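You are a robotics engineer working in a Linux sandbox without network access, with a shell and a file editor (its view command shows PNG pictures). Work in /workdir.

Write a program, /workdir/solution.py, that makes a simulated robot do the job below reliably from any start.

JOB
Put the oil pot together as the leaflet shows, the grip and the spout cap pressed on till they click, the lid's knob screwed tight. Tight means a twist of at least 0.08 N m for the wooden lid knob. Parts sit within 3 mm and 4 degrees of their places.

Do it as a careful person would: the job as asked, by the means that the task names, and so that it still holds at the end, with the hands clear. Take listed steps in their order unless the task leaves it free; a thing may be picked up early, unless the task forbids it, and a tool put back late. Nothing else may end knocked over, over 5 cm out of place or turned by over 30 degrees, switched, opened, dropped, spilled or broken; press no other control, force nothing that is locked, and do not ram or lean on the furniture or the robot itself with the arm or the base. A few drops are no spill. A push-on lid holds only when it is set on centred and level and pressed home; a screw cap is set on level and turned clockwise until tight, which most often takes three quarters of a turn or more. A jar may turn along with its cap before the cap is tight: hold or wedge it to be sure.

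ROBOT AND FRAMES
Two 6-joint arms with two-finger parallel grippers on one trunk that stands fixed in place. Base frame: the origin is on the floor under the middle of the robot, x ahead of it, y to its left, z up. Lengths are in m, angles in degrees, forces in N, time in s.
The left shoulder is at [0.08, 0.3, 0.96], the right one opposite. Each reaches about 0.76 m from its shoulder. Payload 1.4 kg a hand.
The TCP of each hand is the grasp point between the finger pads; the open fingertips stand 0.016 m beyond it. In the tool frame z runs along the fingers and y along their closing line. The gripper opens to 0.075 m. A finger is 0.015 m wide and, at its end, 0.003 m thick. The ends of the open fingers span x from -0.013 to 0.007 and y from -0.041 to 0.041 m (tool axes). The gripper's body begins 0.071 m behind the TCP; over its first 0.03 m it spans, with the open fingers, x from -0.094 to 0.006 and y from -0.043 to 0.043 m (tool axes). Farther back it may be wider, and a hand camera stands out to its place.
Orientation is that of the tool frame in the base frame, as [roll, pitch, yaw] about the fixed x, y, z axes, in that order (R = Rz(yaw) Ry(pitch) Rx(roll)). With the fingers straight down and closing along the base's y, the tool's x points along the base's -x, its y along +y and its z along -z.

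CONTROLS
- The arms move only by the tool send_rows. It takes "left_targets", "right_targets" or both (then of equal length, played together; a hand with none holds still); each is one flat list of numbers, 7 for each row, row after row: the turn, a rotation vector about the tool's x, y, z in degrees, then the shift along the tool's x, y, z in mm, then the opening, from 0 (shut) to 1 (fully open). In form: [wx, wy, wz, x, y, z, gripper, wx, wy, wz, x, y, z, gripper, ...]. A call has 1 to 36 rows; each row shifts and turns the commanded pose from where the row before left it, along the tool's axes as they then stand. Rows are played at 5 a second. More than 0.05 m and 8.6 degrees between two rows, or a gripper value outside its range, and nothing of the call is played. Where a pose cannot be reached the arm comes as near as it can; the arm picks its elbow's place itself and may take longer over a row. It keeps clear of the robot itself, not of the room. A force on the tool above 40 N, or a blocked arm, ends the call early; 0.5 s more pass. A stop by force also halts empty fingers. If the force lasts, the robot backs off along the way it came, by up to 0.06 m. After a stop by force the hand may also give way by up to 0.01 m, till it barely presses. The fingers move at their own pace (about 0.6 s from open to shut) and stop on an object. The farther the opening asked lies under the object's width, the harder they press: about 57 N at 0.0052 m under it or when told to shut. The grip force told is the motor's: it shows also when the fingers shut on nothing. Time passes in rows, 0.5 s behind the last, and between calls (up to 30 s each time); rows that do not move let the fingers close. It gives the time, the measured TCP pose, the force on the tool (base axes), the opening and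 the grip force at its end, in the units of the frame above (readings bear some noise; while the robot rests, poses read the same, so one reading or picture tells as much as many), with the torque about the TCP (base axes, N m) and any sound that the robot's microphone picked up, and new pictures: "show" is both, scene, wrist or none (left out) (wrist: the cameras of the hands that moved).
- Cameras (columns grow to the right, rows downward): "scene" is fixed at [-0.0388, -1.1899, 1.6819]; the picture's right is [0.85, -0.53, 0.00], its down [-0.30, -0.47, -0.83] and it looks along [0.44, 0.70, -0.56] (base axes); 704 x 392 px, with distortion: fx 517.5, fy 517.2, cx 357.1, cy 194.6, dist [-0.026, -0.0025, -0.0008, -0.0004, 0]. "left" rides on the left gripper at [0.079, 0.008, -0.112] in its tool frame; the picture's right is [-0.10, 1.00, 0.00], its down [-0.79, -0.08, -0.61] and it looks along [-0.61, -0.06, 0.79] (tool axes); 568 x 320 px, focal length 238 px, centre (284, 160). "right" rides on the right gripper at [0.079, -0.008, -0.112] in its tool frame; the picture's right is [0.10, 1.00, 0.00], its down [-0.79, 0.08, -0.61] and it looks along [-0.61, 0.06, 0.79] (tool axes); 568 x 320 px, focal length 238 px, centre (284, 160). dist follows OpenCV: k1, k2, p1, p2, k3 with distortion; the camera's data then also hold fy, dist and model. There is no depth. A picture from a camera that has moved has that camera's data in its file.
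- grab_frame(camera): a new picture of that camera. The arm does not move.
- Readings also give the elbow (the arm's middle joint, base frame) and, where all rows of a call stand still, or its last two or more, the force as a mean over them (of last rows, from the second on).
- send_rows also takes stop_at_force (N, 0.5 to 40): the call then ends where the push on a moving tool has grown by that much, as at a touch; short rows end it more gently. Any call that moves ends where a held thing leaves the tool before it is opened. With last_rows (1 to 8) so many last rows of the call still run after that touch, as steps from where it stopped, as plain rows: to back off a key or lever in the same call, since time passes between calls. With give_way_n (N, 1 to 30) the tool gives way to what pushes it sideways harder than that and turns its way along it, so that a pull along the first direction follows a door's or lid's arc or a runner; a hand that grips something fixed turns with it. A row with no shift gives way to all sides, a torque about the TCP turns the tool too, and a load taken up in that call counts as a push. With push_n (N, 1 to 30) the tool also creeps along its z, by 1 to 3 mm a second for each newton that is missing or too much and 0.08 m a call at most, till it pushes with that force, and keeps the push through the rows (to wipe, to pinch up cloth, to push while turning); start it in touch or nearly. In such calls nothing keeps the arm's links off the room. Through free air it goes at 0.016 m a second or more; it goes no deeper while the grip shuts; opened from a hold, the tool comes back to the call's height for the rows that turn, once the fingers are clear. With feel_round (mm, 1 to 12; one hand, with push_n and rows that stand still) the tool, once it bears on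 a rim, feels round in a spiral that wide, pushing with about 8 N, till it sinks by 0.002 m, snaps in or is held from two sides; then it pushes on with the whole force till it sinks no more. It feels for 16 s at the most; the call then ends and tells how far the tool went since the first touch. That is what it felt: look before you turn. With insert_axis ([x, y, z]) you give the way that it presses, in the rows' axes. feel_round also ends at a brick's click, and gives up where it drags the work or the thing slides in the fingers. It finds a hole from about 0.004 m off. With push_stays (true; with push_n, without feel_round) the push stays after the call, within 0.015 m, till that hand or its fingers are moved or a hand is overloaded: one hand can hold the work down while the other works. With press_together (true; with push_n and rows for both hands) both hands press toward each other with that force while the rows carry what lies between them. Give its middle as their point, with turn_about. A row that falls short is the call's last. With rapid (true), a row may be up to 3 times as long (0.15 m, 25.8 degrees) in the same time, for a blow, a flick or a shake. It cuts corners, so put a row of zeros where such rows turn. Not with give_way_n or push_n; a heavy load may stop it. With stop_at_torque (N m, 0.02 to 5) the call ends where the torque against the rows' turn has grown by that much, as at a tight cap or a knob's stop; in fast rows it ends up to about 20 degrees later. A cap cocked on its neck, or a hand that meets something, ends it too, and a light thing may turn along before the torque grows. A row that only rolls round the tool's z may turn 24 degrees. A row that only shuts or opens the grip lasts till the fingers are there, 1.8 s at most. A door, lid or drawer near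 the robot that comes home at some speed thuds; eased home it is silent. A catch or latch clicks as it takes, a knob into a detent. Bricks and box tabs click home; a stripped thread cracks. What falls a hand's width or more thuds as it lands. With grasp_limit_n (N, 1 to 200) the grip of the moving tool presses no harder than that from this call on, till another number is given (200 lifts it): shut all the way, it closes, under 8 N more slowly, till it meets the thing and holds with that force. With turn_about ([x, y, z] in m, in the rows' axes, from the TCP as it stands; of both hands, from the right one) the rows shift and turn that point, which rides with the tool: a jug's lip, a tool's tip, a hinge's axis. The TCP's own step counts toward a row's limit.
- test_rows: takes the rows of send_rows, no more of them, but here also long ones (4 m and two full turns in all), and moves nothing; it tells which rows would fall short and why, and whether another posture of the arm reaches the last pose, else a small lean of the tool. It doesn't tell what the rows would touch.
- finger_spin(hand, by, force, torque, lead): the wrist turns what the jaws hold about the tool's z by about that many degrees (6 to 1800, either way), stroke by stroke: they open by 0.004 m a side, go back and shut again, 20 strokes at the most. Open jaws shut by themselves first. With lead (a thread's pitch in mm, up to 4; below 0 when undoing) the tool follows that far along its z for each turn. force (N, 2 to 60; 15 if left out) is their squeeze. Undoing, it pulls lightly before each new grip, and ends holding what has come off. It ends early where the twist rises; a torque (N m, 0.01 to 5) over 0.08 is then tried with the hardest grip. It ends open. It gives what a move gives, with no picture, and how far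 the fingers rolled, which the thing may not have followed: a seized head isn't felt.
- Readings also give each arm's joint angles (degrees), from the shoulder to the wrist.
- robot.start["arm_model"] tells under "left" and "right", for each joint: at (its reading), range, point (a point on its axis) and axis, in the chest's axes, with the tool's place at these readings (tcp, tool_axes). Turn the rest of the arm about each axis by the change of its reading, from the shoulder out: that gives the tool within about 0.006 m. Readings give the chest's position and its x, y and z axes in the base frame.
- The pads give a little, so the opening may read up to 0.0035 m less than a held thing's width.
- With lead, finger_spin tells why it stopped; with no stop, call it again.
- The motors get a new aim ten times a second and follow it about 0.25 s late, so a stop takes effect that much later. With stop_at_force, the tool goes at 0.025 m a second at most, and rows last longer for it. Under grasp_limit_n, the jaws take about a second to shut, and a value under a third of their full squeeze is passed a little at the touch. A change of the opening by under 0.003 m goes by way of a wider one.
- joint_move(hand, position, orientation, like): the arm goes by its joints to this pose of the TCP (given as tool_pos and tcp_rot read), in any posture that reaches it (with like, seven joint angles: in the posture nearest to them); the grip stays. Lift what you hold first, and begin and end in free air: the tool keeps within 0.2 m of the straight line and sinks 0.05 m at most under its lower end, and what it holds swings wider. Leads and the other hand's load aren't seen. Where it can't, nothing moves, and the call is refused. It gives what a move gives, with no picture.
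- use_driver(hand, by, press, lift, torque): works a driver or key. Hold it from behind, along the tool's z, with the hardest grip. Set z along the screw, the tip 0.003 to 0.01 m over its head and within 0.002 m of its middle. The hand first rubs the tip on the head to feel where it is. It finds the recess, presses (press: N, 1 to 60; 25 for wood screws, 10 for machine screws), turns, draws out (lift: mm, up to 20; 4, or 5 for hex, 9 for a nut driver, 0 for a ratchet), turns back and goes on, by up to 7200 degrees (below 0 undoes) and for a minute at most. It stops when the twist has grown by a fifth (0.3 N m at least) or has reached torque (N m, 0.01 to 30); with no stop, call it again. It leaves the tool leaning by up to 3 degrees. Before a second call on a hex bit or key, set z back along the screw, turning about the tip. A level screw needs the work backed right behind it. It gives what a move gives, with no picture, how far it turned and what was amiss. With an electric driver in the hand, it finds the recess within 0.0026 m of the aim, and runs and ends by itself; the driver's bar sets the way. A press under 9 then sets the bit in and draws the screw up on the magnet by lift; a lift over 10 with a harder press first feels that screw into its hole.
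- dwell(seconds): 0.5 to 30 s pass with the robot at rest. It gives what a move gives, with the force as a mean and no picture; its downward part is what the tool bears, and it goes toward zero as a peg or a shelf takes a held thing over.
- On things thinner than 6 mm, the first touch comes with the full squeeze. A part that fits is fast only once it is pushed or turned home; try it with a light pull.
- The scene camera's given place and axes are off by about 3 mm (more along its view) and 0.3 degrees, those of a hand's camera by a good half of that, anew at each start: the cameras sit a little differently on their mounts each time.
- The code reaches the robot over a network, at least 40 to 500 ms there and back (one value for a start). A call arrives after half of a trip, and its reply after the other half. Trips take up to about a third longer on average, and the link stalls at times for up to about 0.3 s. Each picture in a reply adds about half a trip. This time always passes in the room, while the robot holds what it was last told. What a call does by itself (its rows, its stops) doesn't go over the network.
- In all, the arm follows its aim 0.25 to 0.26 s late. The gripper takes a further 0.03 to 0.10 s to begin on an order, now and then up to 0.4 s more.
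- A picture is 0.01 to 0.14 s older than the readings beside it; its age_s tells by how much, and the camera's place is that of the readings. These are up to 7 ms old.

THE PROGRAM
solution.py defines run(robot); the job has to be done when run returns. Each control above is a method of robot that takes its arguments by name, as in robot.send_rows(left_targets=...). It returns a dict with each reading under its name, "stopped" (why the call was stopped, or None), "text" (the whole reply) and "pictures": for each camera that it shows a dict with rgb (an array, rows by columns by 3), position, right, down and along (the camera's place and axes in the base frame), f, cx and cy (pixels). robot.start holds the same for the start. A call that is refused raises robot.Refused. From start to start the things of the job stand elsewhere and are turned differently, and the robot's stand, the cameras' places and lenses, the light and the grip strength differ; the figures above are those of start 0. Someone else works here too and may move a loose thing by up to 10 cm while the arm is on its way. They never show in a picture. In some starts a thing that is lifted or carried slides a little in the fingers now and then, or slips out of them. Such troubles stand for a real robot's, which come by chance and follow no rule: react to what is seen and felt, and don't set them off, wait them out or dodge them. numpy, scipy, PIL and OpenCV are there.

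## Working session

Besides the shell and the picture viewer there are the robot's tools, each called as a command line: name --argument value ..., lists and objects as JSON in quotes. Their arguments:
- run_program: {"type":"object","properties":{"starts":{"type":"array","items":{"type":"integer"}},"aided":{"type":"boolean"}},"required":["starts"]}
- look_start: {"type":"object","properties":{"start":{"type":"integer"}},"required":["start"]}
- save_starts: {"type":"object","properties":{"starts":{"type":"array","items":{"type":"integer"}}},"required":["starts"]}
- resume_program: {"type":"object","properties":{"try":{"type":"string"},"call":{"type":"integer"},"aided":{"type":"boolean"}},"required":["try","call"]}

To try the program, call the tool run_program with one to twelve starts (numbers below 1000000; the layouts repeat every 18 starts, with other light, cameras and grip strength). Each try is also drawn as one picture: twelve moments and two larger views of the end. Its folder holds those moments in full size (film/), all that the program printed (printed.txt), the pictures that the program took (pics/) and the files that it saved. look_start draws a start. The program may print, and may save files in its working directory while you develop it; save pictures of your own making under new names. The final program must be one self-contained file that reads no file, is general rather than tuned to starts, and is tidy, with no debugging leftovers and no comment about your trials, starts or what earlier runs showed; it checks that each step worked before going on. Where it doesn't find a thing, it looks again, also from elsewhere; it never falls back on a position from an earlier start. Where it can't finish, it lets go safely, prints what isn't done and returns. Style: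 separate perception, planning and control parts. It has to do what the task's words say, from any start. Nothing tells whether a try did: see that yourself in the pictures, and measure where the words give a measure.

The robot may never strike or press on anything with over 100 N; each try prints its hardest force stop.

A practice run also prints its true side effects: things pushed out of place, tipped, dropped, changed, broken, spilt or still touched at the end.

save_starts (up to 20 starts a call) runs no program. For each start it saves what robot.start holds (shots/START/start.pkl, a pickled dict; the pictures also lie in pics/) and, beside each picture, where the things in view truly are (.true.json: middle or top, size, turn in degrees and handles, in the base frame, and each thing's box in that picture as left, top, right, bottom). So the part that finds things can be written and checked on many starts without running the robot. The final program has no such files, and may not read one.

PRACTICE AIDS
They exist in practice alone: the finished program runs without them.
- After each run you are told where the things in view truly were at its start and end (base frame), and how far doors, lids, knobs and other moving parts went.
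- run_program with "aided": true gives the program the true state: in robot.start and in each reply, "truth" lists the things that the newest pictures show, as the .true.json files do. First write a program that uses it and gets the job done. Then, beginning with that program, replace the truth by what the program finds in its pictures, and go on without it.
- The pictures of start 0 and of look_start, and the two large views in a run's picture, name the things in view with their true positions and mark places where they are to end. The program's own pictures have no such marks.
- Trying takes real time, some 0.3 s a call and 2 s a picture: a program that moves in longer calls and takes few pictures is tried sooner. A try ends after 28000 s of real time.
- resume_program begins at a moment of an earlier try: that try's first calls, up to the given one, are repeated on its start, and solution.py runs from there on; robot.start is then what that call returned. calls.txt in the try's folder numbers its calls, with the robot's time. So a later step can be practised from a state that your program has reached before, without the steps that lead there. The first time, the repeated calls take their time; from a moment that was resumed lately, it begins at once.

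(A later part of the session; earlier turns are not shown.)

```bash
cd /workdir && cat src/g_arm.py src/h_lookout.py
```

```text
# ======================================================================================
# Control: the arms
# ======================================================================================

class Setback(Exception):
    """A step went wrong in a way that a fresh attempt may mend."""


class Arm:
    """Moves one hand to true poses, allowing for the errors of its readings and its soft joints."""

    STIFFNESS = np.array([80, 80, 80, 10, 10, 10])  # N m for each radian that a joint lags
    TOUCH = 0.012  # the lag of a hand that has met something
    MOST_LAG, MOST_BEND = 0.088, 9 * DEG  # with more, the robot takes the arm to be blocked

    def __init__(self, robot, scene, hand):
        self.robot, self.scene, self.hand = robot, scene, hand
        self.aim = self.reading.pose
        self.opening = FULL_OPENING
        self.reply, self.clicked = None, False

    @property
    def reading(self):
        return self.scene.readings[self.hand]

    @property
    def pose(self):
        return self.scene.pose(self.hand)

    @property
    def lag(self):
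        """How far the hand is held off its aim; it presses the harder the farther that is."""
        return (self.reading.pose - self.aim)[:3, 3]

    def play(self, aims, rest=0, stride=0.03, swing=8 * DEG, **options):
        """Sends the commanded pose through the aims. Gives why it was stopped, or None."""
        rows, reached = [], []
        for aim in aims:
            start = reached[-1] if reached else self.aim
            step = pose_to_step(inverse(start) @ aim)
            count = int(max(length(step[:3]) / stride, length(step[3:]) / swing)) + 1
            reached += [start @ step_to_pose(step * (k + 1) / count) for k in range(count)]
        reached += [reached[-1] if reached else self.aim] * rest
        for before, after in zip([self.aim] + reached, reached):
            step = pose_to_step(inverse(before) @ after)
            rows.append([*step[3:] / DEG, *step[:3] / MM, self.opening / FULL_OPENING])
        for first in range(0, len(rows), 36):
            targets = {self.hand + "_targets": np.ravel(rows[first:first + 36]).tolist()}
            self.reply = self.robot.send_rows(**targets, **options)
            self.scene.note(self.reply)
            self.clicked |= re.search("heard:.*(snap|click)", self.reply["text"]) is not None
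            self.aim = reached[:first + 36][-1]
            if self.reply["stopped"] or "out of reach" in self.reply["text"]:
                self.aim = self.reading.pose
                return self.reply["stopped"] or f"the {self.hand} hand is at the end of its reach"
        return None

    def move(self, aims, **options):
        stopped = self.play(aims, **options)
        if stopped:
            raise Setback(stopped)

    def follow(self, path, rest=2, **options):
        self.move([self.scene.aim_for(self.hand, pose) for pose in path], rest=rest, **options)

    def picture(self):
        """A picture from the hand's camera, taken at rest."""
        for _ in range(4):
            before = self.reading.pose
            self.play([], rest=1, show="wrist")
            if length((self.reading.pose - before)[:3, 3]) < 1.2 * MM:
                break
        return self.reply["pictures"][self.hand]

    def travel(self, goal, opening=None):
        """Goes to the pose by a clear route, with the fingers set to the opening on the way."""
        opening = self.opening if opening is None else min(opening, FULL_OPENING)
        path = Space(self.scene, self.hand).route(goal, max(opening, self.reading.opening))
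        if path is None:
            raise Setback(f"the {self.hand} hand has no clear way")
        self.opening = opening
        self.follow(path, rest=3)
        if length(self.lag) > 0.012:
            self.aim = self.reading.pose
            self.follow([goal])

    def error(self, goal):
        """The shift and turn (base axes) that the hand lacks to the goal."""
        pose = self.pose
        return np.r_[(goal - pose)[:3, 3], rotation_vector(goal[:3, :3] @ pose[:3, :3].T)]

    def nudge(self, step, stride=0.008, **options):
        """Shifts and turns the aim so that the hand truly moves by this step (base axes)."""
        pose = self.pose
        goal = frame(pose[:3, 3] + step[:3], rotation(step[3:]) @ pose[:3, :3])
        change = inverse(self.scene.aim_for(self.hand, pose)) @ self.scene.aim_for(self.hand, goal)
        self.move([self.aim @ change], stride=stride, **options)

    def rise(self, height):
        top = self.pose[2, 3] + height
        for _ in range(2):
            if top - self.pose[2, 3] > min(height / 2, 0.008):
                self.nudge(np.r_[UP * (top - self.pose[2, 3]), 0, 0, 0], rest=1)

    def settle(self, goal, level=0.8 * MM, height=1.5 * MM, attempts=8):
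        """Corrects the aim till the hand truly rests at the goal."""
        for _ in range(attempts):
            error = self.error(goal)
            there = length(error[:2]) < level and abs(error[2]) < height and length(error[3:]) < 0.8 * DEG
            if there or length(self.lag * [1, 1, 0.5 if self.lag[2] < 0 else 1]) > 0.014:  # a free hand sags too
                return
            self.nudge(error * min(0.8, 0.006 / length(error[:3])))

    def sink(self, goal, near=0.8 * MM):
        """Feels its way straight down till it is so near the goal or bears on something. Gives the height left."""
        for _ in range(60):
            error = self.error(goal)
            left, bearing = -error[2], self.lag[2] > 0.006
            if self.lag[2] > self.TOUCH or left < near:
                break
            down = np.clip(left / 2, 3 * MM if bearing else min(left, 2 * MM), 6 * MM)
            self.nudge(np.r_[0.6 * error[:2], 0, 0.5 * error[3:]] * (0.4 if bearing else 1) - np.r_[UP * down, 0, 0, 0])
        return -self.error(goal)[2]

    def pressing(self, reading, point, force):
        """The aim that makes a hand, which is read at this pose, bear on the point with the force (base axes)."""
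        chain = self.scene.chains[self.hand]
        joints = chain.solve(reading)
        tool, twists, _ = chain.forward(joints)
        torques = twists.T @ np.r_[force, np.cross(point, force)]
        for share in np.linspace(1, 0.25, 16):  # the wrist gives up its share first
            lags = torques / self.STIFFNESS * [1, 1, 1, share, 1, 1]
            lag = length((chain.forward(joints + lags)[0] - tool)[:3, 3])
            if lag < self.MOST_LAG and abs(lags[3]) < self.MOST_BEND:
                break
        return chain.forward(joints + lags * min(1, self.MOST_LAG / lag))[0] @ inverse(tool) @ reading

    def press(self, point, force):
        self.move([self.pressing(self.reading.pose, point, -UP * force)], stride=0.01)

    def ease(self):
        """Stops pressing."""
        if self.lag[2] > 4.5 * MM or length(self.lag[:2]) > 4.5 * MM:
            self.press(self.pose[:3, 3], 0.5)

    def twist(self, axis, angle, shift, force, pace, **options):
        """Turns the hand clockwise about an upright axis, pressing down and shifting it on the way.

        Tells whether the growing torque stopped it.
        """
        start, count = self.pose, int(angle / pace) + 1
        self.press(axis, force)
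        path = [shifted(turned(start, axis, -angle * share), shift * share) for share in np.arange(1, count + 1) / count]
        aims = [self.pressing(self.scene.aim_for(self.hand, pose), axis, -UP * force) for pose in path]
        stopped = self.play(aims, **options)
        if stopped and "torque" not in stopped:
            raise Setback(stopped)
        self.ease()
        return bool(stopped)

    def set_fingers(self, opening, **options):
        self.opening = min(opening, FULL_OPENING)
        self.play([], rest=2, **options)

    def holds(self, name):
        width = PINCHES[name].width
        return self.opening == 0 and max(width - 5 * MM, 0.8 * MM) < self.reading.opening < width + 5 * MM

    def pinch(self, name):
        opening = self.opening
        self.set_fingers(0.0, grasp_limit_n=40)
        if not self.holds(name):
            self.set_fingers(opening)
            self.scene.doubt(name)
            raise Setback(f"the fingers missed the {name}")

    def release(self, name, rise):
        """Stops pressing, opens the fingers a little and lifts them off the part."""
        with contextlib.suppress(Setback):
            self.ease()
        self.set_fingers(PINCHES[name].width + 2 * (RELEASE if name == "cartridge" else 0.005))
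        self.rise(rise)

    def back_off(self):
        """Stops pressing and rises till the hand, and what it holds, are clear of things."""
        self.ease()
        space, height = Space(self.scene, self.hand, other_arm=False), 0.0
        while (height < 0.1 and space.gap(raised(self.pose, height), self.reading.opening) < 0.012
               and np.isfinite(space.strain(raised(self.pose, height + 0.005), DEG))):
            height += 0.005
        if height:
            self.rise(height)


# ======================================================================================
# Control: looking
# ======================================================================================

class Lookout:
    """Moves the cameras about till the scene knows where a part is."""

    def __init__(self, robot, scene, arms):
        self.robot, self.scene, self.arms = robot, scene, arms

    def picture(self, camera):
        if camera in HANDS:
            picture = self.arms[camera].picture()
        else:
            picture = self.robot.grab_frame(camera=camera)["pictures"][camera]
        for arm in self.arms.values():
            name = self.scene.held_by(arm.hand)
            if name and not arm.holds(name):
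                raise Setback(f"the {name} has slipped out of the fingers")
        return self.scene.add_view(camera, picture)

    def look(self, camera):
        return self.scene.study(self.picture(camera))

    def park(self, hand):
        """Takes an empty hand out of the way."""
        arm, pose = self.arms[hand], rest_pose(self.scene.chains[hand])
        if length(arm.error(pose)[:3]) > 0.03 and not self.scene.held_by(hand):
            arm.travel(pose)

    def view_from(self, hand, target, distance, preference):
        """Brings the hand's camera to a view of the target. Tells whether there was one."""
        arm, space = self.arms[hand], Space(self.scene, hand)
        opening = arm.reading.opening if self.scene.held_by(hand) else FULL_OPENING
        for tool in itertools.islice(space.viewpoints(target, distance, opening, preference), 3):
            if space.route(tool, opening) is not None:
                arm.travel(tool, None if self.scene.held_by(hand) else opening)
                return True
        return False

    def watch(self, hand, target):
        """Sets the other hand's camera to see the target past this hand's fingers. Gives the cameras that watch it."""
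        own = np.arctan2(*self.scene.pose(hand)[1::-1, 0])

        def preference(heading, lean):
            return 6 * (abs(np.cos(heading - own)) - 0.55) ** 2 + 2 * abs(lean - 35 * DEG)

        return [hand, other_hand(hand)][:1 + self.view_from(other_hand(hand), target, 0.24, preference)]

    def close_views(self, target):
        """Takes pictures of the target from one side after another."""
        scene = self.scene
        for hand in sorted(HANDS, key=lambda hand: bool(scene.held_by(hand)) + length(scene.chains[hand].base - target)):
            bearing = scene.chains[hand].bearing(target)
            for turn, slant, distance in ((0, 15, 0.18), (55, 25, 0.17), (-55, 25, 0.17)):
                def preference(heading, lean):
                    return 2 * abs(heading - bearing - turn * DEG) + 2 * abs(lean - slant * DEG)

                self.park(other_hand(hand))
                if self.view_from(hand, target, distance, preference):
                    yield self.picture(hand)

    def wide_views(self):
        """Takes pictures of the whole worktop, one after another."""
        for hand in HANDS:
            self.park(hand)
        yield self.picture("scene")
        for hand, arm in self.arms.items():
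            if not self.scene.held_by(hand):
                for pose in survey_poses(self.scene, hand):
                    if Space(self.scene, hand).route(pose, FULL_OPENING) is not None:
                        arm.travel(pose, FULL_OPENING)
                        yield self.picture(hand)
                self.park(hand)

    def survey(self):
        """Raises the hands, and finds the board and as many of the parts as show."""
        scene, views = self.scene, []
        for arm in self.arms.values():
            if arm.pose[2, 3] < 0.95:
                arm.follow([shifted(arm.pose, [-0.02, 0, 0.96 - arm.pose[2, 3]])], rest=0)
        for view in self.wide_views():
            views.append(view)
            scene.find_board()
        if scene.board is None:
            raise Setback("the board is not in sight")
        for view in views:
            scene.study(view)
            scene.search_missing(view, 15, 0.7)
        scene.study(views[0])
        scene.find_board()
        for steepest, view in itertools.product((15, 180), views[1:]):
            scene.search_missing(view, steepest, 0.55)
        for name in list(scene.unsure):
            scene.unsure[name] = scene.views.index(views[0])
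            scene.make_sure(name)
        return True

    def seek(self, name):
        """Looks for a missing part: first where it last was, then all over the worktop."""
        scene = self.scene
        last = scene.pose(name) if name in scene.local else scene.dropped.get(name)
        spots = [] if last is None else [scene.floor(last[:3, 3])]
        if spots and name == "pot":
            spots = [apply(last, UP * SHAPES[name].height)]
        elif spots and scene.is_over_seat(name, last):
            spots.insert(0, self.top_of(name))
        close = [itertools.islice(self.close_views(spot), 3) for spot in spots]
        first = len(scene.views)
        for view in itertools.chain(*close, self.wide_views()):
            scene.study(view)
            if (not scene.is_missing(name) or scene.search_seat(view, name)
                    or scene.search(view, name, scene.worktop(name), 180)):
                return
        if not any(scene.search(view, name, scene.worktop(name), 180, 0.4) for view in scene.views[first:]):
            scene.decoys.clear()
            raise Setback(f"the {name} is not in sight")

    def locate(self, name):
        """Makes sure where the part is, and how it stands or lies."""
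        scene = self.scene
        if scene.is_missing(name):
            self.seek(name)
        views = self.close_views(scene.middle(name))
        while not scene.make_sure(name):
            view = next(views, None)
            if view is not None:
                scene.study(view)
            if view is None or scene.is_missing(name):
                scene.disbelieve(name)
                raise Setback(f"the {name} cannot be made out")

    def locate_around(self, name):
        """Makes sure of the part and of what stands near it."""
        self.locate(name)
        for part in self.scene.neighbours(name):
            if part in self.scene.unsure:
                with contextlib.suppress(Setback):
                    self.locate(part)

    def top_of(self, name):
        """Where to look to see the part on the pot, and the strainer's tab with it."""
        aside = 0.035 if name in ("strainer", "lid") else 0.0
        height = SHAPES[name].height * (0.3 if name == "lid" else 1)
        return apply(self.scene.pose("pot"), foot_on_pot(name) + [0, -aside, height])

    def inspect(self, name, count=2):
        """Measures anew how the part sits on the pot. Gives the verdicts of up to so many pictures that showed it."""
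        studies = map(self.scene.study, itertools.islice(self.close_views(self.top_of(name)), count + 2))
        return list(itertools.islice((verdicts for verdicts in studies if verdicts.get(name)), count))

    def inspect_top(self):
        """Measures anew which way the strainer's tab points and, once the lid is on, how that sits."""
        scene, first = self.scene, len(self.scene.views)
        if scene.root("lid") == "pot":
            pot_seen = any(verdicts.get(name) for verdicts in self.inspect("lid", 4) for name in CLICKING)
            seen = pot_seen and scene.find_tab(scene.views[first:])
        else:
            seen = self.inspect("strainer")
        if not seen:
            scene.doubt("pot")
            raise Setback("the top of the pot cannot be made out")
```

```bash
cd /workdir && cat src/b_shapes.py && ls runs/044_start10 | head -50 && cat dev/seat.py && cat dev/spy.py
```

```text
def bore(radius, depth):
    return (0, depth), (radius, depth, HOLE), (radius, 0, HOLE)


SHAPES = {
    "pot": Shape([profile(CREAM, (0, 0), (55, 0), (57.9, 3), (57.9, 99), (56, 99), (56, 3), (0, 3)),
                  profile(STEEL, (0, 0), (4.6, 0), (4.6, 17), (12, 17), (12, 21.6), (4.8, 21.6), (4.8, 60.4),
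                          (0, 60.4), x=97),
                  profile(CREAM, (0, 60), (7.6, 60), (7.6, 78.3), (11, 78.3), (11, 82.3), (7, 82.3), (7, 91.5),
                          (5.6, 93.3), (4.4, 93.3), (0, 93.3, BLACK), x=-84.2)],
                 plates=[(57, 88, -8, 8, 19.3)], ring=(57, 98.9, 3)),
    "cup": Shape([profile(RED, (0, 0), (30.4, 0), (30.4, 32), (51.4, 32), (52.6, 33.7), (52.6, 57.6), (59.6, 57.6),
                          (59.6, 58.6), (51.4, 58.6), (51.4, 78), (50.6, 78), (50.6, 32.6), (30, 32.4), (30, 1),
                          (0, 1))]),
    "cartridge": Shape([profile(CREAM, (0, 0), (25, 0), (27.9, 2), (27.9, 9), (27.9, 34.3, BLACK), (27.9, 40.5),
                                (0, 40.5))]),
    "strainer": Shape([profile(STEEL, (0, 0), (29.5, 0), (48.4, 23), (55.5, 23), (55.5, 23.7), (47.6, 23.7),
                               (30.9, 2.2), (0, 2.2))], plates=[(-11.2, 11.2, -82.4, -54, 23.7)]),
    "grip": Shape([profile(WOOD, *bore(5, 40), (13.9, 0), (13.9, 60.8), (9.1, 66), (0, 66))]),
    "knob": Shape([profile(WOOD, *bore(3, 10), (10.6, 0), (10.6, 12), (16.9, 13), (16.9, 22), (13, 26), (0, 26))]),
    "cap": Shape([profile(RED, *bore(7.5, 12), (10.9, 0), (10.9, 15.7), (9.1, 18), (0, 18))]),
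    "lid": Shape([profile(CREAM, (0, 0), (43, 0), (43, 8.1), (55.4, 8.1), (11.7, 16.3), (11.7, 25.6, STEEL),
                          (2.8, 25.6, STEEL), (2.8, 35, STEEL), (0, 35, STEEL))], ring=(55.4, 8.1, 2)),
}

# Where each part goes, in the leaflet's order: on which part, the place of its foot there, how far it slides in,
# and how proud it may seem to stand once it is set on.
Seat = namedtuple("Seat", "carrier foot depth proud")
SEATS = {name: Seat(carrier, np.array([x, 0, z]) * MM, depth * MM, proud * MM) for name, carrier, x, z, depth, proud in (
    ("grip", "pot", 97, 21.6, 39, 3), ("cap", "pot", -84.2, 82.3, 11, 3), ("cup", "pot", 0, 44, 56, 4),
    ("cartridge", "cup", 0, 4, 74, 6), ("strainer", "cup", 0, 55.6, 23, 3), ("lid", "strainer", 0, 18.8, 6, 3),
    ("knob", "lid", 0, 25.6, 9.4, 6))}
CLICKING = ("grip", "cap")
LOOSE = ("cup", "strainer", "lid")
HANDLES = {"strainer": "strainer", "lid": "knob"}  # what is pinched to shift a part where it sits


def foot_on_pot(name):
    return np.zeros(3) if name == "pot" else SEATS[name].foot + foot_on_pot(SEATS[name].carrier)


# Cuts through a finger from its tip back, in tool axes (mm): z, the far edge's x and the thickness.
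FINGER_CUTS = np.array([(16, -6, 2.5), (-10, -30, 6), (-30, -53, 13.5), (-50, -92, 21), (-70, -94, 21)]) * MM
FINGER_EDGE = 6.5 * MM
TIP_CORNERS = np.array([(x, 0, FINGER_CUTS[0, 0]) for x in (FINGER_CUTS[0, 1], FINGER_EDGE)])
PAD = np.array([-1, 0, 11]) * MM
PALM = np.array(list(itertools.product((-94, 4), (-44, 44), (-62, -100)))) * MM
MOTOR = np.array(list(itertools.product((-74, -14), (-30, 30), (-100, -200)))) * MM
CAMERA = np.array([79, 0, -112]) * MM


def hand_pieces(opening):
    """The hand as convex pieces of eight corners, the fingertips first."""
    fingers = [np.array([((cut[1], FINGER_EDGE)[near], side * (opening / 2 + outer * cut[2]), cut[0])
                         for near in (0, 1) for outer in (0, 1) for cut in FINGER_CUTS[i:i + 2]])
               for i in range(len(FINGER_CUTS) - 1) for side in (-1, 1)]
    return fingers + [PALM, MOTOR]


def cube(half):
    return np.array(list(itertools.product((-half, half), repeat=3)))


class Hull:
    """A dark body made of convex pieces, each given by its corners."""

    def __init__(self, pieces):
        planes = [np.unique(ConvexHull(piece).equations.round(6), axis=0) for piece in pieces]
        self.first = np.cumsum([0] + [len(some) for some in planes[:-1]])
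        self.planes = np.vstack(planes) - [0, 0, 0, 1.5 * MM]

    def cast(self, origin, rays):
        """How far along each ray it first meets the body, and the material there."""
        closing = rays @ self.planes[:, :3].T + 1e-12
        t = -(self.planes[:, :3] @ origin + self.planes[:, 3]) / closing
        enter = np.maximum.reduceat(np.where(closing < 0, t, -np.inf), self.first, axis=1)
        leave = np.minimum.reduceat(np.where(closing > 0, t, np.inf), self.first, axis=1)
        depth = np.where((enter > 0) & (enter < leave), enter, np.inf).min(1)
        return depth, np.where(np.isfinite(depth), BLACK, BOARD)


class Backdrop:
    """What shows behind all else: the board, given by its lowest and highest x and y, and the room."""

    DEPTH = 100.0

    def __init__(self, board):
        self.low, self.high = board[0] + 6 * MM, board[1] - 6 * MM

    def cast(self, origin, rays):
        spots = origin[:2] + rays[:, :2] * (BOARD_TOP - origin[2]) / np.minimum(rays[:, 2:], -1e-9)
        on_board = ((spots > self.low) & (spots < self.high)).all(1)
        return np.full(len(rays), self.DEPTH), np.where(on_board, BOARD, ROOM)


calls.txt
ck_119.pkl
ck_149.pkl
ck_17.pkl
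ck_195.pkl
ck_226.pkl
ck_258.pkl
ck_299.pkl
ck_378.pkl
ck_446.pkl
ck_512.pkl
ck_59.pkl
film
film.png
ops.pkl
pics
printed.txt
solution.py
spy.pkl
trace.txt
import pickle,sys,copy,time,numpy as np
sys.path.insert(0,'.')
import solution as S
from solution import *
np.set_printoptions(suppress=True,linewidth=220,precision=1)
for a in sys.argv[1:]:
    run,n,name,k=a.split(':'); n=int(n)
    ck=pickle.load(open(f'runs/{run}/ck_{n}.pkl','rb')); log=pickle.load(open(f'runs/{run}/spy.pkl','rb'))[0]
    sc=Scene({h:Chain(ck['start'],h) for h in HANDS})
    for kk,v in ck['scene'].items(): setattr(sc,kk,v)
    sc.readings={h:Reading(*ck['readings'][h]) for h in HANDS}
    print('==',a); c=0
    for r in log:
        if r['n']<=n: continue
        if r['call']!='grab_frame': sc.note(r)
        SPY.see(r)
        for cam,p in (r.get('pictures') or {}).items():
            if cam=='scene' or c>=int(k): continue
            c+=1; v=sc.add_view(cam,p); sc.study(v)
            t=copy.deepcopy(sc); v=t.views[-1]; t0=time.time(); sco=[]
            import builtins
            def mx(*a,**k):
                if 'key' in k and k['key'].__name__=='try_at': sco.extend(k['key'](w) for w in a[0]); return a[0][int(np.argmax(sco))]
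                return builtins.max(*a,**k)
            S.max=mx
            ok=t.search_seat(v,name)
            print(r['n'],cam,ok,'level %.2f cocked %.2f'%(builtins.max(sco[:3]),builtins.max(sco[3:])) if sco else '',t.misfit(name)/U if ok else '',tmis(name),'%.1fs'%(time.time()-t0))
        if c>=int(k): break


import pickle, os, time, traceback
np.set_printoptions(suppress=True,linewidth=220,precision=1)
U=spread(1,1,1,1)
TN={'pot':'oil pot','cup':'filter cup','lid':'oil pot lid','strainer':'mesh strainer','cartridge':'charcoal cartridge','grip':'wooden grip','knob':'wooden lid knob','cap':'spout cap'}
MID={'pot':[7,0,50],'strainer':[0,-13.5,12.3],'cup':[0,0,39],'lid':[0,0,17.4],'cartridge':[0,0,21],'grip':[0,0,33],'knob':[0,0,13],'cap':[0,0,9]}
LASTSTEP=99; TRACE=[None]; T0=time.time()
def say(*a):
    if TRACE[0] is None: TRACE[0]=open('trace.txt','w')
    print(f'[{SPY.n} {SPY.t:.0f}s {time.time()-T0:.0f}r]',*a,file=TRACE[0],flush=True)
class Spy:
    def __init__(s): s.n=0; s.log=[]; s.truth={}; s.pics=[]; s.last=None; s.t=0; s.quiet=0; s.viewn=[]
    def see(s,r):
        for th in r.get('truth') or []: s.truth[th['name']]=th
    def __getattr__(s,k):
        f=getattr(s.robot,k)
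        if k in('start','Refused'): return f
        def call(**kw):
            r=f(**kw); s.n+=1; s.see(r); s.last=r
            s.log.append(dict(r,call=k,args=kw,n=s.n))
            odd=[l for l in r['text'].split('\n') if l.strip() and not l.startswith(('time_s','left_','right_','chest','truth','stops so far','head pan','left joints allow','right joints allow'))]
            if k!='grab_frame' and (r['stopped'] or (odd and 'show' not in kw) or 'heard' in r['text']): say('  TEXT',{a:b for a,b in kw.items() if 'targets' not in a},' | '.join(odd)[:400])
            if r.get('time_s'): s.t=r['time_s']
            return r
        return call
SPY=Spy()
def tdiff(scene,n):
    th=SPY.truth.get(TN[n])
    if th is None or n not in scene.local: return ''
    T=scene.pose(n); return f"err{(apply(T,np.array(MID[n])*MM)-th['centre'])*1000} tilt {tilt_of(T)/DEG:.1f}/{th['tilt']}"+(f" yaw {wrapped(yaw_of(T)-th['yaw']*DEG)/DEG:.1f}" if n in('pot','strainer') else '')
def tpose(n):
    th=SPY.truth.get(TN[n]); return th and upright(th['centre'],th['yaw']*DEG)@frame(-np.array(MID[n])*MM)
def tmis(n):
    if tpose(n) is None or tpose('pot') is None: return ''
    m=pose_to_step(inverse(tpose('pot')@frame(foot_on_pot(n)))@tpose(n))/U
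    return f"TRUE{m[:3]} t{SPY.truth[TN[n]]['tilt']}"+(f" y{m[5]:.0f}" if n=='strainer' else '')
def wrap(cls,name,after=None,before=None):
    f=getattr(cls,name)
    def g(self,*a,**k):
        if before: before(self,*a,**k)
        r=f(self,*a,**k)
        if after: after(self,r,*a,**k)
        return r
    setattr(cls,name,g)
NOTES=[]; LAST={}
_cs=colour_share
def colour_share(*a): LAST['col']=_cs(*a); return LAST['col']
_ip=is_plain
def is_plain(*a): LAST['plain']=np.array(a[:2],float); return _ip(*a)
wrap(Scene,'fit',lambda self,r,*a:LAST.update(fit=r))
wrap(Scene,'sightings',lambda self,r,*a:LAST.update(sight=r))
def _b(self,*a): self.surprise=-1
def _a(self,r,view,name,*a):
    f=LAST['fit']
    if f and not SPY.quiet: NOTES.append(f"{name[:4]}{'+' if r else '?' if r is None else '-'}%.2f/%d/%.1f/%.1f/%.0f"%(f.share,f.count,*LAST['col'],self.surprise))
wrap(Scene,'confirm',_a,_b)
wrap(Scene,'add_view',lambda self,r,*a:SPY.viewn.append(SPY.n))
def keep(self,view):
    st=self.setting(view); i=self.views.index(view)
    SPY.pics.append(dict(n=SPY.viewn[i],i=i,cam=view.camera,P={n:self.in_view(view,n)[0] for n in self.local},arms=(st[0][0].planes,st[0][0].first,st[0][1])))
def _a(self,r,view):
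    say('look',self.views.index(view),view.camera,' '.join(NOTES).replace('0.','.')); NOTES.clear(); keep(self,view)
wrap(Scene,'study',_a)
wrap(Scene,'search',lambda self,r,view,name,*a:(LAST.get('sight') or a[1:]==(180,)) and say('  search',self.views.index(view),name,r,[(round(float(s),2),(p[:2,3]*1000).round().tolist(),round(tilt_of(p)/DEG)) for s,p in LAST.get('sight',[])[:2]],tdiff(self,name)),lambda *a:LAST.pop('sight',0))
wrap(Scene,'find_turn',lambda self,r,name,v:say('  turn',name,r,len(v),LAST['plain'],tdiff(self,name)))
def _b(self,name,v): SPY.quiet=1; LAST['plain']=None
def _a(self,r,name,v): SPY.quiet=0; say('  lie',name,r,len(v),LAST['plain'] is not None and LAST['plain']*100,tdiff(self,name))
wrap(Scene,'find_lie',_a,_b)
wrap(Scene,'lose',None,lambda self,name:say('LOST',name,self.pose(name)[:3,3]*1000,'by',self.carrier[name]))
wrap(Arm,'settle',lambda self,r,goal,*a,**k:say('  settle',self.hand,self.error(goal)/U))
wrap(Arm,'set_fingers',lambda self,r,o,**k:say('  fingers',self.hand,round(o*1000,1),'->',round(self.reading.opening*1000,1),SPY.last[self.hand+'_gripper_force']))
wrap(Arm,'travel',lambda self,r,goal,*a:say('  travel',self.hand,goal[:3,3]*1000,'q',(self.reading.joints/DEG).round(),'err',self.error(goal)/U))
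wrap(Arm,'back_off',lambda self,r:say('  backoff',self.hand,self.pose[:3,3]*1000))
SINK=[]
def _st(self): return '%.1f,%.1f,%.1f L%.0f F%.0f'%(*(-self.error(SINK[0])[:3]*1000),self.lag[2]*1000,self.reading.force[2])
wrap(Arm,'move',lambda self,r,*a,**k:SINK and SINK.append(_st(self)))
def _a(self,r,*a,**k): say('  sink',round(r*1000,1),' | '.join(SINK[1:][-9:])); del SINK[1:]
def _b(self,goal,*a,**k): SINK[:]=[goal]
wrap(Arm,'sink',_a,_b)
wrap(Job,'press_on',lambda self,*a:say('  press',' | '.join(SINK[1:])))
def stack(sc,*names):
    for n in names: n in sc.local and say('   SITS',n,sc.misfit(n)/U,tmis(n))
wrap(Job,'take',lambda self,r,name:say('took',name,self.scene.carrier[name],'lean',round(180-tilt_of(self.scene.local[name])/DEG),tdiff(self.scene,name)))
wrap(Job,'line_up',lambda self,r,name,stop:say('lined',name,tdiff(self.scene,name),'pot',tdiff(self.scene,'pot'),r[1]))
wrap(Job,'put_on',lambda self,r,name,stop:(say('PUT',name,'pot',SPY.truth.get(TN['pot'],{}).get('centre'),SPY.truth.get(TN['pot'],{}).get('yaw')),stack(self.scene,name)))
wrap(Job,'put_down',lambda self,r,name,pose:say('PUTDOWN',name,pose[:3,3]*1000,tdiff(self.scene,name)))
wrap(Job,'slide',lambda self,r,name:say('SLID',r,name,self.scene.pose(name)[:3,3]*1000),lambda self,name:(checkpoint(self,'slide'),say('SLIDE',name,self.scene.pose(name)[:3,3]*1000)))
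wrap(Job,'push_tab',lambda self,r:say('PUSHED',r))
wrap(Lookout,'inspect_top',lambda self,r:stack(self.scene,'strainer'))
wrap(Lookout,'inspect',lambda self,r,name,*a:(say('inspected',name,len(r)),stack(self.scene,*[n for n in('cup','strainer','lid',name)[:3+(name not in LOOSE)] if self.scene.root(n)=='pot'])))
wrap(Lookout,'seek',lambda self,r,name:say('found',name,tdiff(self.scene,name)),lambda self,name:say('SEEK',name))
REL=[None,0]
def _rel():
    t=SPY.truth
    if TN['knob'] not in t or TN['lid'] not in t: return ''
    rel=t[TN['knob']]['yaw']-t[TN['lid']]['yaw']
    if REL[0] is not None: REL[1]+=wrapped((rel-REL[0]+40)*DEG)/DEG-40
    REL[0]=rel; return f"REL {REL[1]:.0f} lidyaw {t[TN['lid']]['yaw']} knobz {t[TN['knob']]['foot_top_z'][0]-t[TN['lid']]['foot_top_z'][0]:.3f} t{t[TN['knob']]['tilt']}"
wrap(Arm,'twist',lambda self,r,axis,angle,shift,*a,**k:say('  twist',round(angle/DEG),'stop',r,'shift',shift[:2]*1000),lambda self,axis,*a,**k:say('  before',_rel(),'lid',self.scene.misfit('lid')[:2]*1000,tmis('lid'),'str',tmis('strainer'),'cup',tmis('cup'),'inhand',apply(inverse(self.pose),axis)*1000))
wrap(Job,'recover',lambda self,r:checkpoint(self,'rec'),lambda self:say('SETBACK',traceback.format_exc().strip().split('\n')[-1][:200]))
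OPS=[]; DEPTH=[0]
def record(name):
    f=getattr(Scene,name)
    def g(self,*a):
        if not DEPTH[0]:
            b=[('view',self.views.index(x)) if isinstance(x,View) else ('views',[self.views.index(v) for v in x]) if isinstance(x,list) else ('reply',SPY.n) if isinstance(x,dict) else x for x in a]
            OPS.append((name,b,SPY.n,dict(self.unsure)))
        DEPTH[0]+=1
        try: return f(self,*a)
        finally: DEPTH[0]-=1
    setattr(Scene,name,g)
for _n in 'note add_view find_board study search_missing make_sure search search_seat pick_up slacken loosen place leave_on_board stir lose disbelieve leave_on_pot leave_shifted doubt find_turn find_tab'.split():
    if hasattr(Scene,_n): record(_n)
SK=('mean','covariance','local','carrier','board','unsure','doubts','dropped','mishaps')
def checkpoint(job,tag):
    sc=job.scene
    pickle.dump(dict(n=SPY.n,start={k:v for k,v in job.first.items() if k!='pictures'},scene={k:getattr(sc,k) for k in SK},readings={h:tuple(sc.readings[h]) for h in HANDS},arms={h:(a.aim,a.opening) for h,a in job.arms.items()},step=job.step,slides=job.slides,screwed=job.screwed,truth=SPY.truth),open(f'ck_{SPY.n}.pkl','wb')); say('CHECKPOINT',tag)
def restore(job,ck):
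    for k,v in ck['scene'].items(): setattr(job.scene,k,v)
    for h,a in job.arms.items(): a.aim,a.opening=ck['arms'][h]
    job.scene.readings={h:Reading(*ck['readings'][h]) for h in HANDS}
    job.scene.unsure={n:0 for n in job.scene.unsure}; job.slides=ck['slides']; job.screwed=ck['screwed']; job.chances=3; job.first=ck['start']; SPY.n=ck['n']; SPY.truth.update(ck['truth']); job.skip=ck['step']
_attempt=Job.attempt
def attempt(self,step):
    self.step+=1
    if self.step<self.skip or self.step>LASTSTEP: return True
    if self.step==1: [say(n,tdiff(self.scene,n)) for n in SHAPES]
    if self.step: checkpoint(self,f'step {self.step}')
    return _attempt(self,step)
Job.attempt=attempt
def run(robot):
    SPY.robot=robot; SPY.see(robot.start); SPY.log.append(dict(robot.start,call='start',n=0))
    if robot.start.get('time_s',1)>0:
        ck=pickle.load(open(open('/workdir/dev/resume.txt').read().strip(),'rb')); SPY.start=ck['start']; job=Job(SPY); restore(job,ck); SPY.log[0]['ck']=ck
    else:
        job=Job(SPY); job.first=robot.start; job.skip=0
    job.step=-1; SPY.job=job
    try:
        job.run(); SPY.grab_frame(camera='scene'); say('END'); stack(job.scene,*SEATS); say(_rel())
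    except Exception: traceback.print_exc(); say(traceback.format_exc())
    pickle.dump((SPY.log,SPY.pics),open('spy.pkl','wb')); pickle.dump(OPS,open('ops.pkl','wb'))
_pl=plan_lift
def plan_lift(scene,name,rise):
    r=_pl(scene,name,rise); say('LIFT',name,r*1000,'wanted',round((scene.board[0,0]+0.07-scene.middle(name)[0])*1000)); return r
```

```bash
cd /workdir && awk -F'[ []' '$2>=290 && $2<=520' runs/044_start10/trace.txt | cut -c1-330 | grep -v "^\[5[2-9]" | head -120
```

```text
[295 559s 689r]   sink -0.2 0.9,0.5,35.7 L2 F1 | 0.8,-0.1,29.8 L2 F0 | 0.7,0.3,23.5 L2 F1 | -0.1,-0.1,16.5 L1 F1 | 0.2,-0.2,10.4 L0 F2 | 0.1,0.4,6.6 L2 F2 | 0.0,0.2,3.5 L2 F1 | 0.6,-0.2,2.1 L3 F2 | 0.1,-0.3,-0.2 L2 F0
[296 560s 691r]   fingers right 59.8 -> 59.7 0.1
[298 564s 694r] look 61 right cup+.97/205/.9/.6/8 cart+.96/54/1.0/.3/1 grip+1.00/21/.7/.1/0
[299 565s 696r] look 62 left pot?.33/11/.9/.2/-1 cup+.98/118/1.0/.7/4 cart+1.00/18/.8/.1/1 grip+.92/23/1.0/.2/0 cap+1.00/14/1.0/.9/1
[299 565s 696r] PUT cartridge pot [0.58, -0.061, 0.838] 100.0
[299 565s 696r]    SITS cartridge [ 1.2  0.7  0.4 -1.6 -0.8 -0. ] TRUE[1.1 1.  0. ] t0
[299 565s 696r] CHECKPOINT step 5
[299 565s 698r]   turn strainer False 7 [14.7  8.5] err[ 19.2 -16.1   0.6] tilt 0.0/0 yaw -16.0
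[300 574s 704r]   travel left [285.6 382.  999.1] q [-19.  -3. 104.  71.  90.  -1.] err [-9.  -2.3  5.4  0.5  2.   0.8]
[301 579s 708r]   travel right [ 573.1 -398.1  861.3] q [-11.  46.  68.  39.  89.  -2.] err [-3.5 -3.3 -5.9 -0.2  0.7 -0.7]
[302 580s 710r]   search 63 strainer True [(0.98, [558.0, -384.0], 0)] err[-4.4 -0.3  0.3] tilt 0.0/0 yaw -16.0
[302 580s 710r] look 63 right stra-.04/3/1.0/1.0/-1 stra+.98/63/1.0/.7/0
[302 580s 710r]   turn strainer False 1 [2.5 0. ] err[-4.4 -0.3  0.3] tilt 0.0/0 yaw -16.0
[303 584s 713r]   travel right [ 580.3 -400.2  854.4] q [-14.  54.  54.  53.  70. -46.] err [-2.1 -2.3 -2.4  0.   0.3 -0.2]
[304 585s 714r] look 64 right pot+.62/53/1.0/.9/7 cup+.74/55/1.0/.3/4 stra+.78/104/1.0/1.0/5
[304 585s 715r]   turn strainer False 2 [0. 0.] err[-4.7  0.1  0.1] tilt 0.0/0 yaw -16.0
[305 590s 719r]   travel right [ 580.6 -398.7  854.4] q [ -8.  54.  54.  53. 109.  43.] err [-1.7 -0.9 -1.8 -0.4  0.1 -0.2]
[306 591s 721r] look 65 right stra+1.00/52/1.0/.7/1
[306 591s 722r]   turn strainer True 3 [11.  -1.6] err[-0.7  0.9  0.1] tilt 0.0/0 yaw 2.0
[307 595s 724r]   travel right [ 575.4 -439.3  918.3] q [ -6.  46.  63.  48. 133.  55.] err [ 0.2 -1.8  4.8 -0.6 -0.6 -0.2]
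[308 596s 726r] look 66 right 
[310 599s 730r] look 67 right stra?1.00/10/1.0/.3/-1
[316 606s 736r]   sink 0.7 1.5,1.2,10.9 L5 F4 | 1.1,1.2,3.8 L3 F3 | 0.0,0.6,1.9 L3 F1 | 0.8,-0.4,1.4 L5 F2 | 0.9,-0.7,0.7 L5 F1
[317 606s 737r]   settle right [-0.3  0.1 -0.3  0.3  0.2  0. ]
[318 609s 740r]   fingers right 0.0 -> 21.2 31.9
[320 612s 744r] LIFT strainer [ 0.   0.  83.4] wanted -73
[322 616s 751r] look 68 right stra+.59/444/1.0/.9/8
[322 616s 751r] took strainer right lean 50 err[-0.8 -0.  -0.5] tilt 1.2/1 yaw -0.2
[323 621s 759r]   travel right [ 594.  -329.5  866.3] q [ -4.  34. 100.  -3.  86.  -4.] err [ 1.7 -0.   6.4  0.  -1.1  0.5]
[324 622s 762r] look 69 right pot?1.00/10/.0/.0/-1 stra+.51/385/1.0/.9/1 cap+1.00/21/1.0/.5/0
[329 628s 772r]   sink 0.8 -0.3,1.1,8.4 L2 F0 | -0.3,-0.1,2.8 L0 F2 | -0.4,0.3,1.4 L1 F0 | 0.4,0.4,0.8 L1 F0
[330 629s 773r]   fingers right 32.4 -> 32.0 0.2
[332 632s 777r] look 70 right stra+1.00/105/.0/.0/2 cap+1.00/30/1.0/.7/1
[332 632s 777r] PUTDOWN strainer [ 530. -330.  788.] err[-1.6  0.7  0.3] tilt 0.1/0 yaw 0.5
[332 632s 777r]   turn strainer False 0 [0. 0.] err[-1.6  0.7  0.3] tilt 0.1/0 yaw 0.5
[333 636s 781r]   travel right [ 531.3 -329.5  861.5] q [-4. 42. 74. 47. 89. -2.] err [ 0.2 -0.3 -2.5 -0.1  0.4 -0.2]
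[334 637s 783r] look 71 right pot+.81/48/.8/.2/3 cup+.67/31/.0/.0/27 stra+.94/183/1.0/1.0/7 cap+.97/39/1.0/1.0/2
[334 637s 783r]   turn strainer True 1 [12.4  0. ] err[-0.8  1.2  0.3] tilt 0.1/0 yaw 0.5
[335 640s 786r]   travel right [ 589.7 -328.4  918.4] q [-4. 28. 96.  7. 86. -4.] err [-0.4 -2.   1.  -0.1 -0.3  0.1]
[336 641s 788r] look 72 right cup+.83/19/.0/.0/9 cap+.96/25/1.0/.8/13
[338 645s 792r] look 73 right stra+.96/120/1.0/.3/2 cap+.96/25/1.0/.8/0
[345 652s 799r]   sink 0.0 0.4,1.7,10.8 L5 F2 | 0.3,0.6,4.8 L4 F2 | -0.9,-0.6,2.3 L4 F1 | -0.1,-0.8,1.1 L5 F3 | 0.5,0.0,0.9 L6 F1 | 1.5,-1.0,0.0 L8 F1
[348 655s 803r]   settle right [-0.8  0.3 -0.   0.1  0.1 -0.1]
[349 657s 808r]   fingers right 0.0 -> 21.6 32.3
[351 660s 812r] LIFT strainer [ 0.   0.  82.4] wanted -42
[353 664s 817r] look 74 right pot+.72/26/.0/.0/4 cup+.61/39/.0/.0/15 stra?.42/336/1.0/1.0/-1 cap?.55/16/.4/.9/-1
[353 664s 817r] took strainer right lean 50 err[3.4 1.1 0.2] tilt 2.0/2 yaw -0.4
[354 669s 823r]   travel right [636.7 -56.1 950.8] q [25. 51. 48. 32. 99.  8.] err [-0.1 -0.9 -3.9 -0.1 -0.  -0.2]
[355 670s 825r] look 75 right cup?.33/14/.0/.0/-1 stra?.43/357/1.0/1.0/-1
[356 676s 833r]   travel left [490.4  39.  992.9] q [ 26.  17.  95.  15.  71. -16.] err [-3.6 -1.1 -8.8  1.1  1.6  0.1]
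[357 677s 835r] look 76 left pot?.31/17/1.0/.2/-1 cup+.87/123/1.0/.6/3 stra+.73/213/1.0/1.0/5 knob+1.00/24/1.0/.3/3
[361 681s 840r]   settle right [ 0.8  0.   0.4 -0.1  0.2  0.1]
[362 682s 842r] look 77 right cup+.66/25/.0/.0/8 stra?.49/360/1.0/1.0/-1
[363 683s 844r] look 78 left pot?.40/19/1.0/.2/-1 cup+.84/107/1.0/.6/1 stra+.76/201/1.0/1.0/23 knob+1.00/24/1.0/.3/1
[366 686s 848r]   settle right [ 0.6  0.3  1.8  0.2 -0.4 -0.2]
[366 686s 848r] lined strainer err[-1.5  2.4 -1.5] tilt 0.5/1 yaw -0.7 pot err[-0.7  1.1  0. ] tilt 0.1/0 yaw 0.1 ['right', 'left']
[375 694s 864r]   sink 4.4 0.0,-1.3,20.2 L-0 F-3 | 0.6,-1.0,12.5 L-2 F1 | 0.4,-0.5,8.5 L-0 F0 | 0.5,-0.5,6.3 L2 F0 | 0.7,0.9,4.7 L3 F-0 | 1.7,0.6,4.9 L6 F2 | 1.2,0.9,4.1 L7 F-2 | 1.5,1.3,4.2 L11 F2 | 1.6,1.8,4.4 L14 F2
[377 697s 870r] SETBACK <run_path>.Setback: the strainer does not go in
[378 698s 871r]   backoff left [ 495.7   37.9 1004.3]
[378 698s 871r]   backoff right [639.8 -53.8 948.8]
[378 698s 871r] CHECKPOINT rec
[379 704s 879r]   travel left [285.6 382.  999.1] q [-19.  -3. 104.  71.  89.  -1.] err [-9.7 -0.6  5.7  1.6  2.2  1. ]
[380 710s 885r]   travel right [ 593.5 -270.2  864.4] q [  4.  33. 102.  -4.  93.   0.] err [ 2.6 -2.6 -1.1 -0.1 -0.3 -0.2]
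[381 711s 887r] look 79 right pot?.25/19/1.0/.1/-1 cup+.88/59/1.0/.1/1 stra+.54/430/1.0/1.0/13 cap+.89/51/1.0/1.0/12
[391 722s 901r]   sink 0.2 -1.6,1.2,7.7 L1 F1 | -0.4,2.6,4.3 L1 F0 | -0.8,0.7,1.4 L1 F-2 | -0.4,-0.0,1.1 L2 F1 | 1.2,-0.2,1.1 L3 F1 | 1.4,0.4,1.4 L4 F1 | 1.4,0.2,1.6 L6 F1 | 1.5,-0.1,0.8 L7 F2 | 1.7,-0.1,0.2 L9 F3
[393 724s 904r]   fingers right 32.4 -> 32.2 0.1
[396 728s 909r] look 80 right pot+.54/42/.8/.1/14 cup+1.00/56/1.0/.1/4 stra+.97/108/1.0/.1/3 cap+.81/34/1.0/.9/14
[396 728s 909r] PUTDOWN strainer [ 530. -270.  788.] err[-2.  -0.8  0.3] tilt 0.1/0 yaw 0.3
[396 728s 909r]   turn strainer False 0 [0. 0.] err[-2.  -0.8  0.3] tilt 0.1/0 yaw 0.3
[397 732s 913r]   travel right [ 532.  -270.1  861.5] q [ 4. 42. 74. 47. 89. -1.] err [ 0.1 -3.6 -2.7 -0.   0.4  0.1]
[398 733s 914r] look 81 right pot+.62/66/1.0/.6/3 cup+.89/74/1.0/.4/11 stra+.94/182/1.0/1.0/7
[398 733s 915r]   turn strainer True 1 [12.  0.] err[-1.3 -0.6  0.3] tilt 0.1/0 yaw 0.3
[399 736s 918r]   travel right [ 590.1 -268.6  918.2] q [ 4. 28. 96.  6. 91. -0.] err [-0.2 -2.9  1.8  0.  -0.1 -0.5]
[400 737s 920r] look 82 right pot?.15/4/1.0/.2/-1 cup+.80/114/1.0/.1/6 cap+.94/47/1.0/1.0/12
[402 741s 923r] look 83 right pot+.59/49/1.0/.3/18 cup+.93/53/1.0/.0/4 stra+.93/120/1.0/.3/7 cap+.85/33/1.0/.9/7
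[408 748s 929r]   sink 0.8 0.1,2.6,10.1 L4 F1 | -1.1,1.0,3.1 L3 F1 | -0.6,1.1,2.6 L4 F0 | 1.1,0.9,0.9 L5 F0 | 1.3,0.6,0.8 L5 F2
[412 751s 934r]   settle right [-0.7 -0.5 -0.6 -0.1  0.2  0.2]
[413 753s 937r]   fingers right 0.0 -> 21.4 32.4
[415 756s 940r] LIFT strainer [ 0.   0.  83.9] wanted -42
[417 760s 946r] look 84 right pot?.52/9/.8/.2/-1 cup+.65/62/.5/.1/1 stra-.39/300/1.0/1.0/-1 stra-.38/295/1.0/1.0/-1
[417 760s 946r] took strainer right lean 50 err[ 3.3 -0.7 -0.8] tilt 2.0/2 yaw 1.2
[418 765s 952r]   travel right [637.7 -59.9 950.6] q [ 25.  51.  50.  31. 100.   9.] err [ 2.  -0.6 -0.3 -0.1 -0.  -0.1]
[419 766s 955r] look 85 right cup?.34/17/.0/.0/-1 stra-.39/299/1.0/1.0/-1 stra-.39/299/1.0/1.0/-1
[420 772s 961r]   travel left [ 528.4   43.  1013.5] q [ 22.  37.  54.  52.  61. -35.] err [ -0.6  -1.5 -10.5   1.    1.6   0.1]
[421 773s 963r] look 86 left pot?.25/18/.5/.2/-1 cup+.95/127/1.0/.6/10 cart+.88/22/1.0/.1/1 stra+.79/229/1.0/1.0/2 knob+.89/34/.9/1.0/3
[427 779s 970r]   settle right [ 0.2 -0.5  0.7 -0.   0.1 -0.3]
[429 781s 974r] look 87 right cup+.95/18/.0/.0/5 stra+.52/373/1.0/.9/21 grip?.00/0/.0/.0/-1
[430 782s 976r] look 88 left pot+1.00/15/.7/.2/4 cup+.94/114/.9/.5/7 cart+.88/22/.8/.1/0 stra+.77/217/1.0/1.0/16 knob+.97/37/1.0/1.0/4
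[436 788s 982r]   settle right [ 0.1 -0.4 -0.6  0.1  0.  -0.2]
[436 788s 982r] lined strainer err[-6.4  2.2  0.5] tilt 0.1/1 yaw -2.3 pot err[-1.4 -0.3  0.1] tilt 0.1/0 yaw -1.6 ['right', 'left']
[443 794s 991r]   sink 7.4 -0.8,0.5,22.0 L0 F1 | 0.1,-0.2,15.2 L-1 F-2 | 1.0,0.3,8.6 L-1 F2 | 0.9,0.5,8.3 L3 F2 | 0.7,1.6,7.3 L6 F-1 | 1.0,1.3,7.7 L10 F1 | 1.6,1.3,7.4 L14 F3
[445 797s 995r] SETBACK <run_path>.Setback: the strainer does not go in
[446 798s 996r]   backoff left [ 529.2   42.  1026. ]
[446 798s 996r]   backoff right [645.5 -55.8 951.2]
[446 798s 996r] CHECKPOINT rec
[447 804s 1003r]   travel left [285.6 382.  999.1] q [-19.  -3. 104.  71.  90.  -1.] err [-9.6  1.1  3.   1.3  2.   1. ]
[448 810s 1009r]   travel right [ 597.9 -269.3  863.4] q [ 4. 35. 99. -3. 90. -2.] err [ 0.6 -4.3 -0.1 -0.  -0.3 -0.1]
[449 811s 1011r] look 89 right pot?.12/8/1.0/.1/-1 cup+.96/52/.7/.1/4 stra+.55/392/1.0/.7/5 cap+1.00/45/1.0/.8/5
[458 821s 1025r]   sink 0.7 -1.4,1.1,7.8 L1 F1 | -0.5,1.2,2.9 L0 F1 | -0.3,1.0,2.0 L1 F1 | 0.2,0.3,1.9 L3 F3 | 0.4,0.4,1.8 L5 F4 | 1.4,0.3,1.5 L7 F2 | 3.4,0.4,1.6 L10 F2 | 4.6,-0.2,0.7 L12 F3
[460 823s 1028r]   fingers right 32.4 -> 32.5 0.1
[463 828s 1033r] look 90 right pot?.47/32/.5/.1/-1 cup+.98/52/1.0/.1/0 stra+.95/83/.0/.0/4 cap+.92/36/1.0/.8/3
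[463 828s 1033r] PUTDOWN strainer [ 530. -270.  788.] err[-3.5 -0.8  0.4] tilt 0.1/0 yaw -4.2
[463 828s 1033r]   turn strainer False 0 [0. 0.] err[-3.5 -0.8  0.4] tilt 0.1/0 yaw -4.2
[464 832s 1036r]   travel right [ 539.4 -272.9  861.6] q [ 3. 44. 71. 48. 89. -2.] err [ 0.3 -0.8 -1.8 -0.4  0.6 -0.2]
[465 832s 1038r] look 91 right pot+.91/64/1.0/.7/11 cup+.88/85/1.0/.2/15 stra+.99/181/1.0/1.0/10 cap?.82/9/1.0/.2/-1
[465 832s 1038r]   turn strainer True 1 [8.7 0. ] err[-2.5  0.   0.3] tilt 0.0/0 yaw -1.0
[466 836s 1040r]   travel right [ 597.8 -268.8  918.3] q [ 3. 30. 93.  8. 88. -2.] err [-0.7 -1.   2.2 -0.2 -0.3 -0.2]
[467 837s 1042r] look 92 right pot?.40/4/1.0/.2/-1 cup+.74/105/1.0/.1/4 cap+.98/49/1.0/1.0/12
[469 841s 1045r] look 93 right pot?.47/33/.9/.3/-1 cup+1.00/49/1.0/.0/3 stra+.91/104/1.0/.1/7 cap+.85/33/1.0/.9/5
[476 848s 1052r]   sink 0.6 0.8,1.5,9.3 L4 F0 | -0.4,1.2,5.0 L4 F0 | 0.3,-0.3,2.6 L4 F-1 | 1.0,0.0,0.9 L4 F1 | 1.0,-0.0,0.8 L5 F0 | 1.2,-0.0,0.6 L6 F1
[480 852s 1057r]   settle right [-0.8  0.3 -0.8 -0.2  0.1  0.1]
[481 854s 1059r]   fingers right 0.0 -> 21.1 35.6
[483 856s 1064r] LIFT strainer [ 0.   0.  85.7] wanted -49
[485 860s 1069r] look 94 right pot?.62/8/.7/.2/-1 cup+.73/72/.8/.1/3 stra-.39/298/1.0/1.0/-1 stra-.40/301/1.0/1.0/-1
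[485 860s 1069r] took strainer right lean 50 err[ 0.7  0.8 -0.2] tilt 2.3/3 yaw 0.2
[486 866s 1074r]   travel right [639.2 -61.7 951.6] q [ 25.  51.  49.  32. 102.  10.] err [ 1.7  0.  -0.5 -0.1 -0.3  0.2]
[487 866s 1076r] look 95 right cup+.57/21/.0/.0/4 stra?.47/358/1.0/1.0/-1
[488 872s 1082r]   travel left [ 466.7   68.1 1039.9] q [ 25.  16.  81.  40.  73. -20.] err [-2.3 -2.5 -8.4  0.9  1.7  0.2]
[489 873s 1084r] look 96 left pot?.40/17/.9/.3/-1 cup+.95/107/1.0/.6/2 cart+1.00/19/1.0/.1/0 stra+.82/195/1.0/.9/3 knob+.92/34/1.0/1.0/3
[494 878s 1090r]   settle right [-0.2  0.4  0.8  0.  -0.2  0. ]
```

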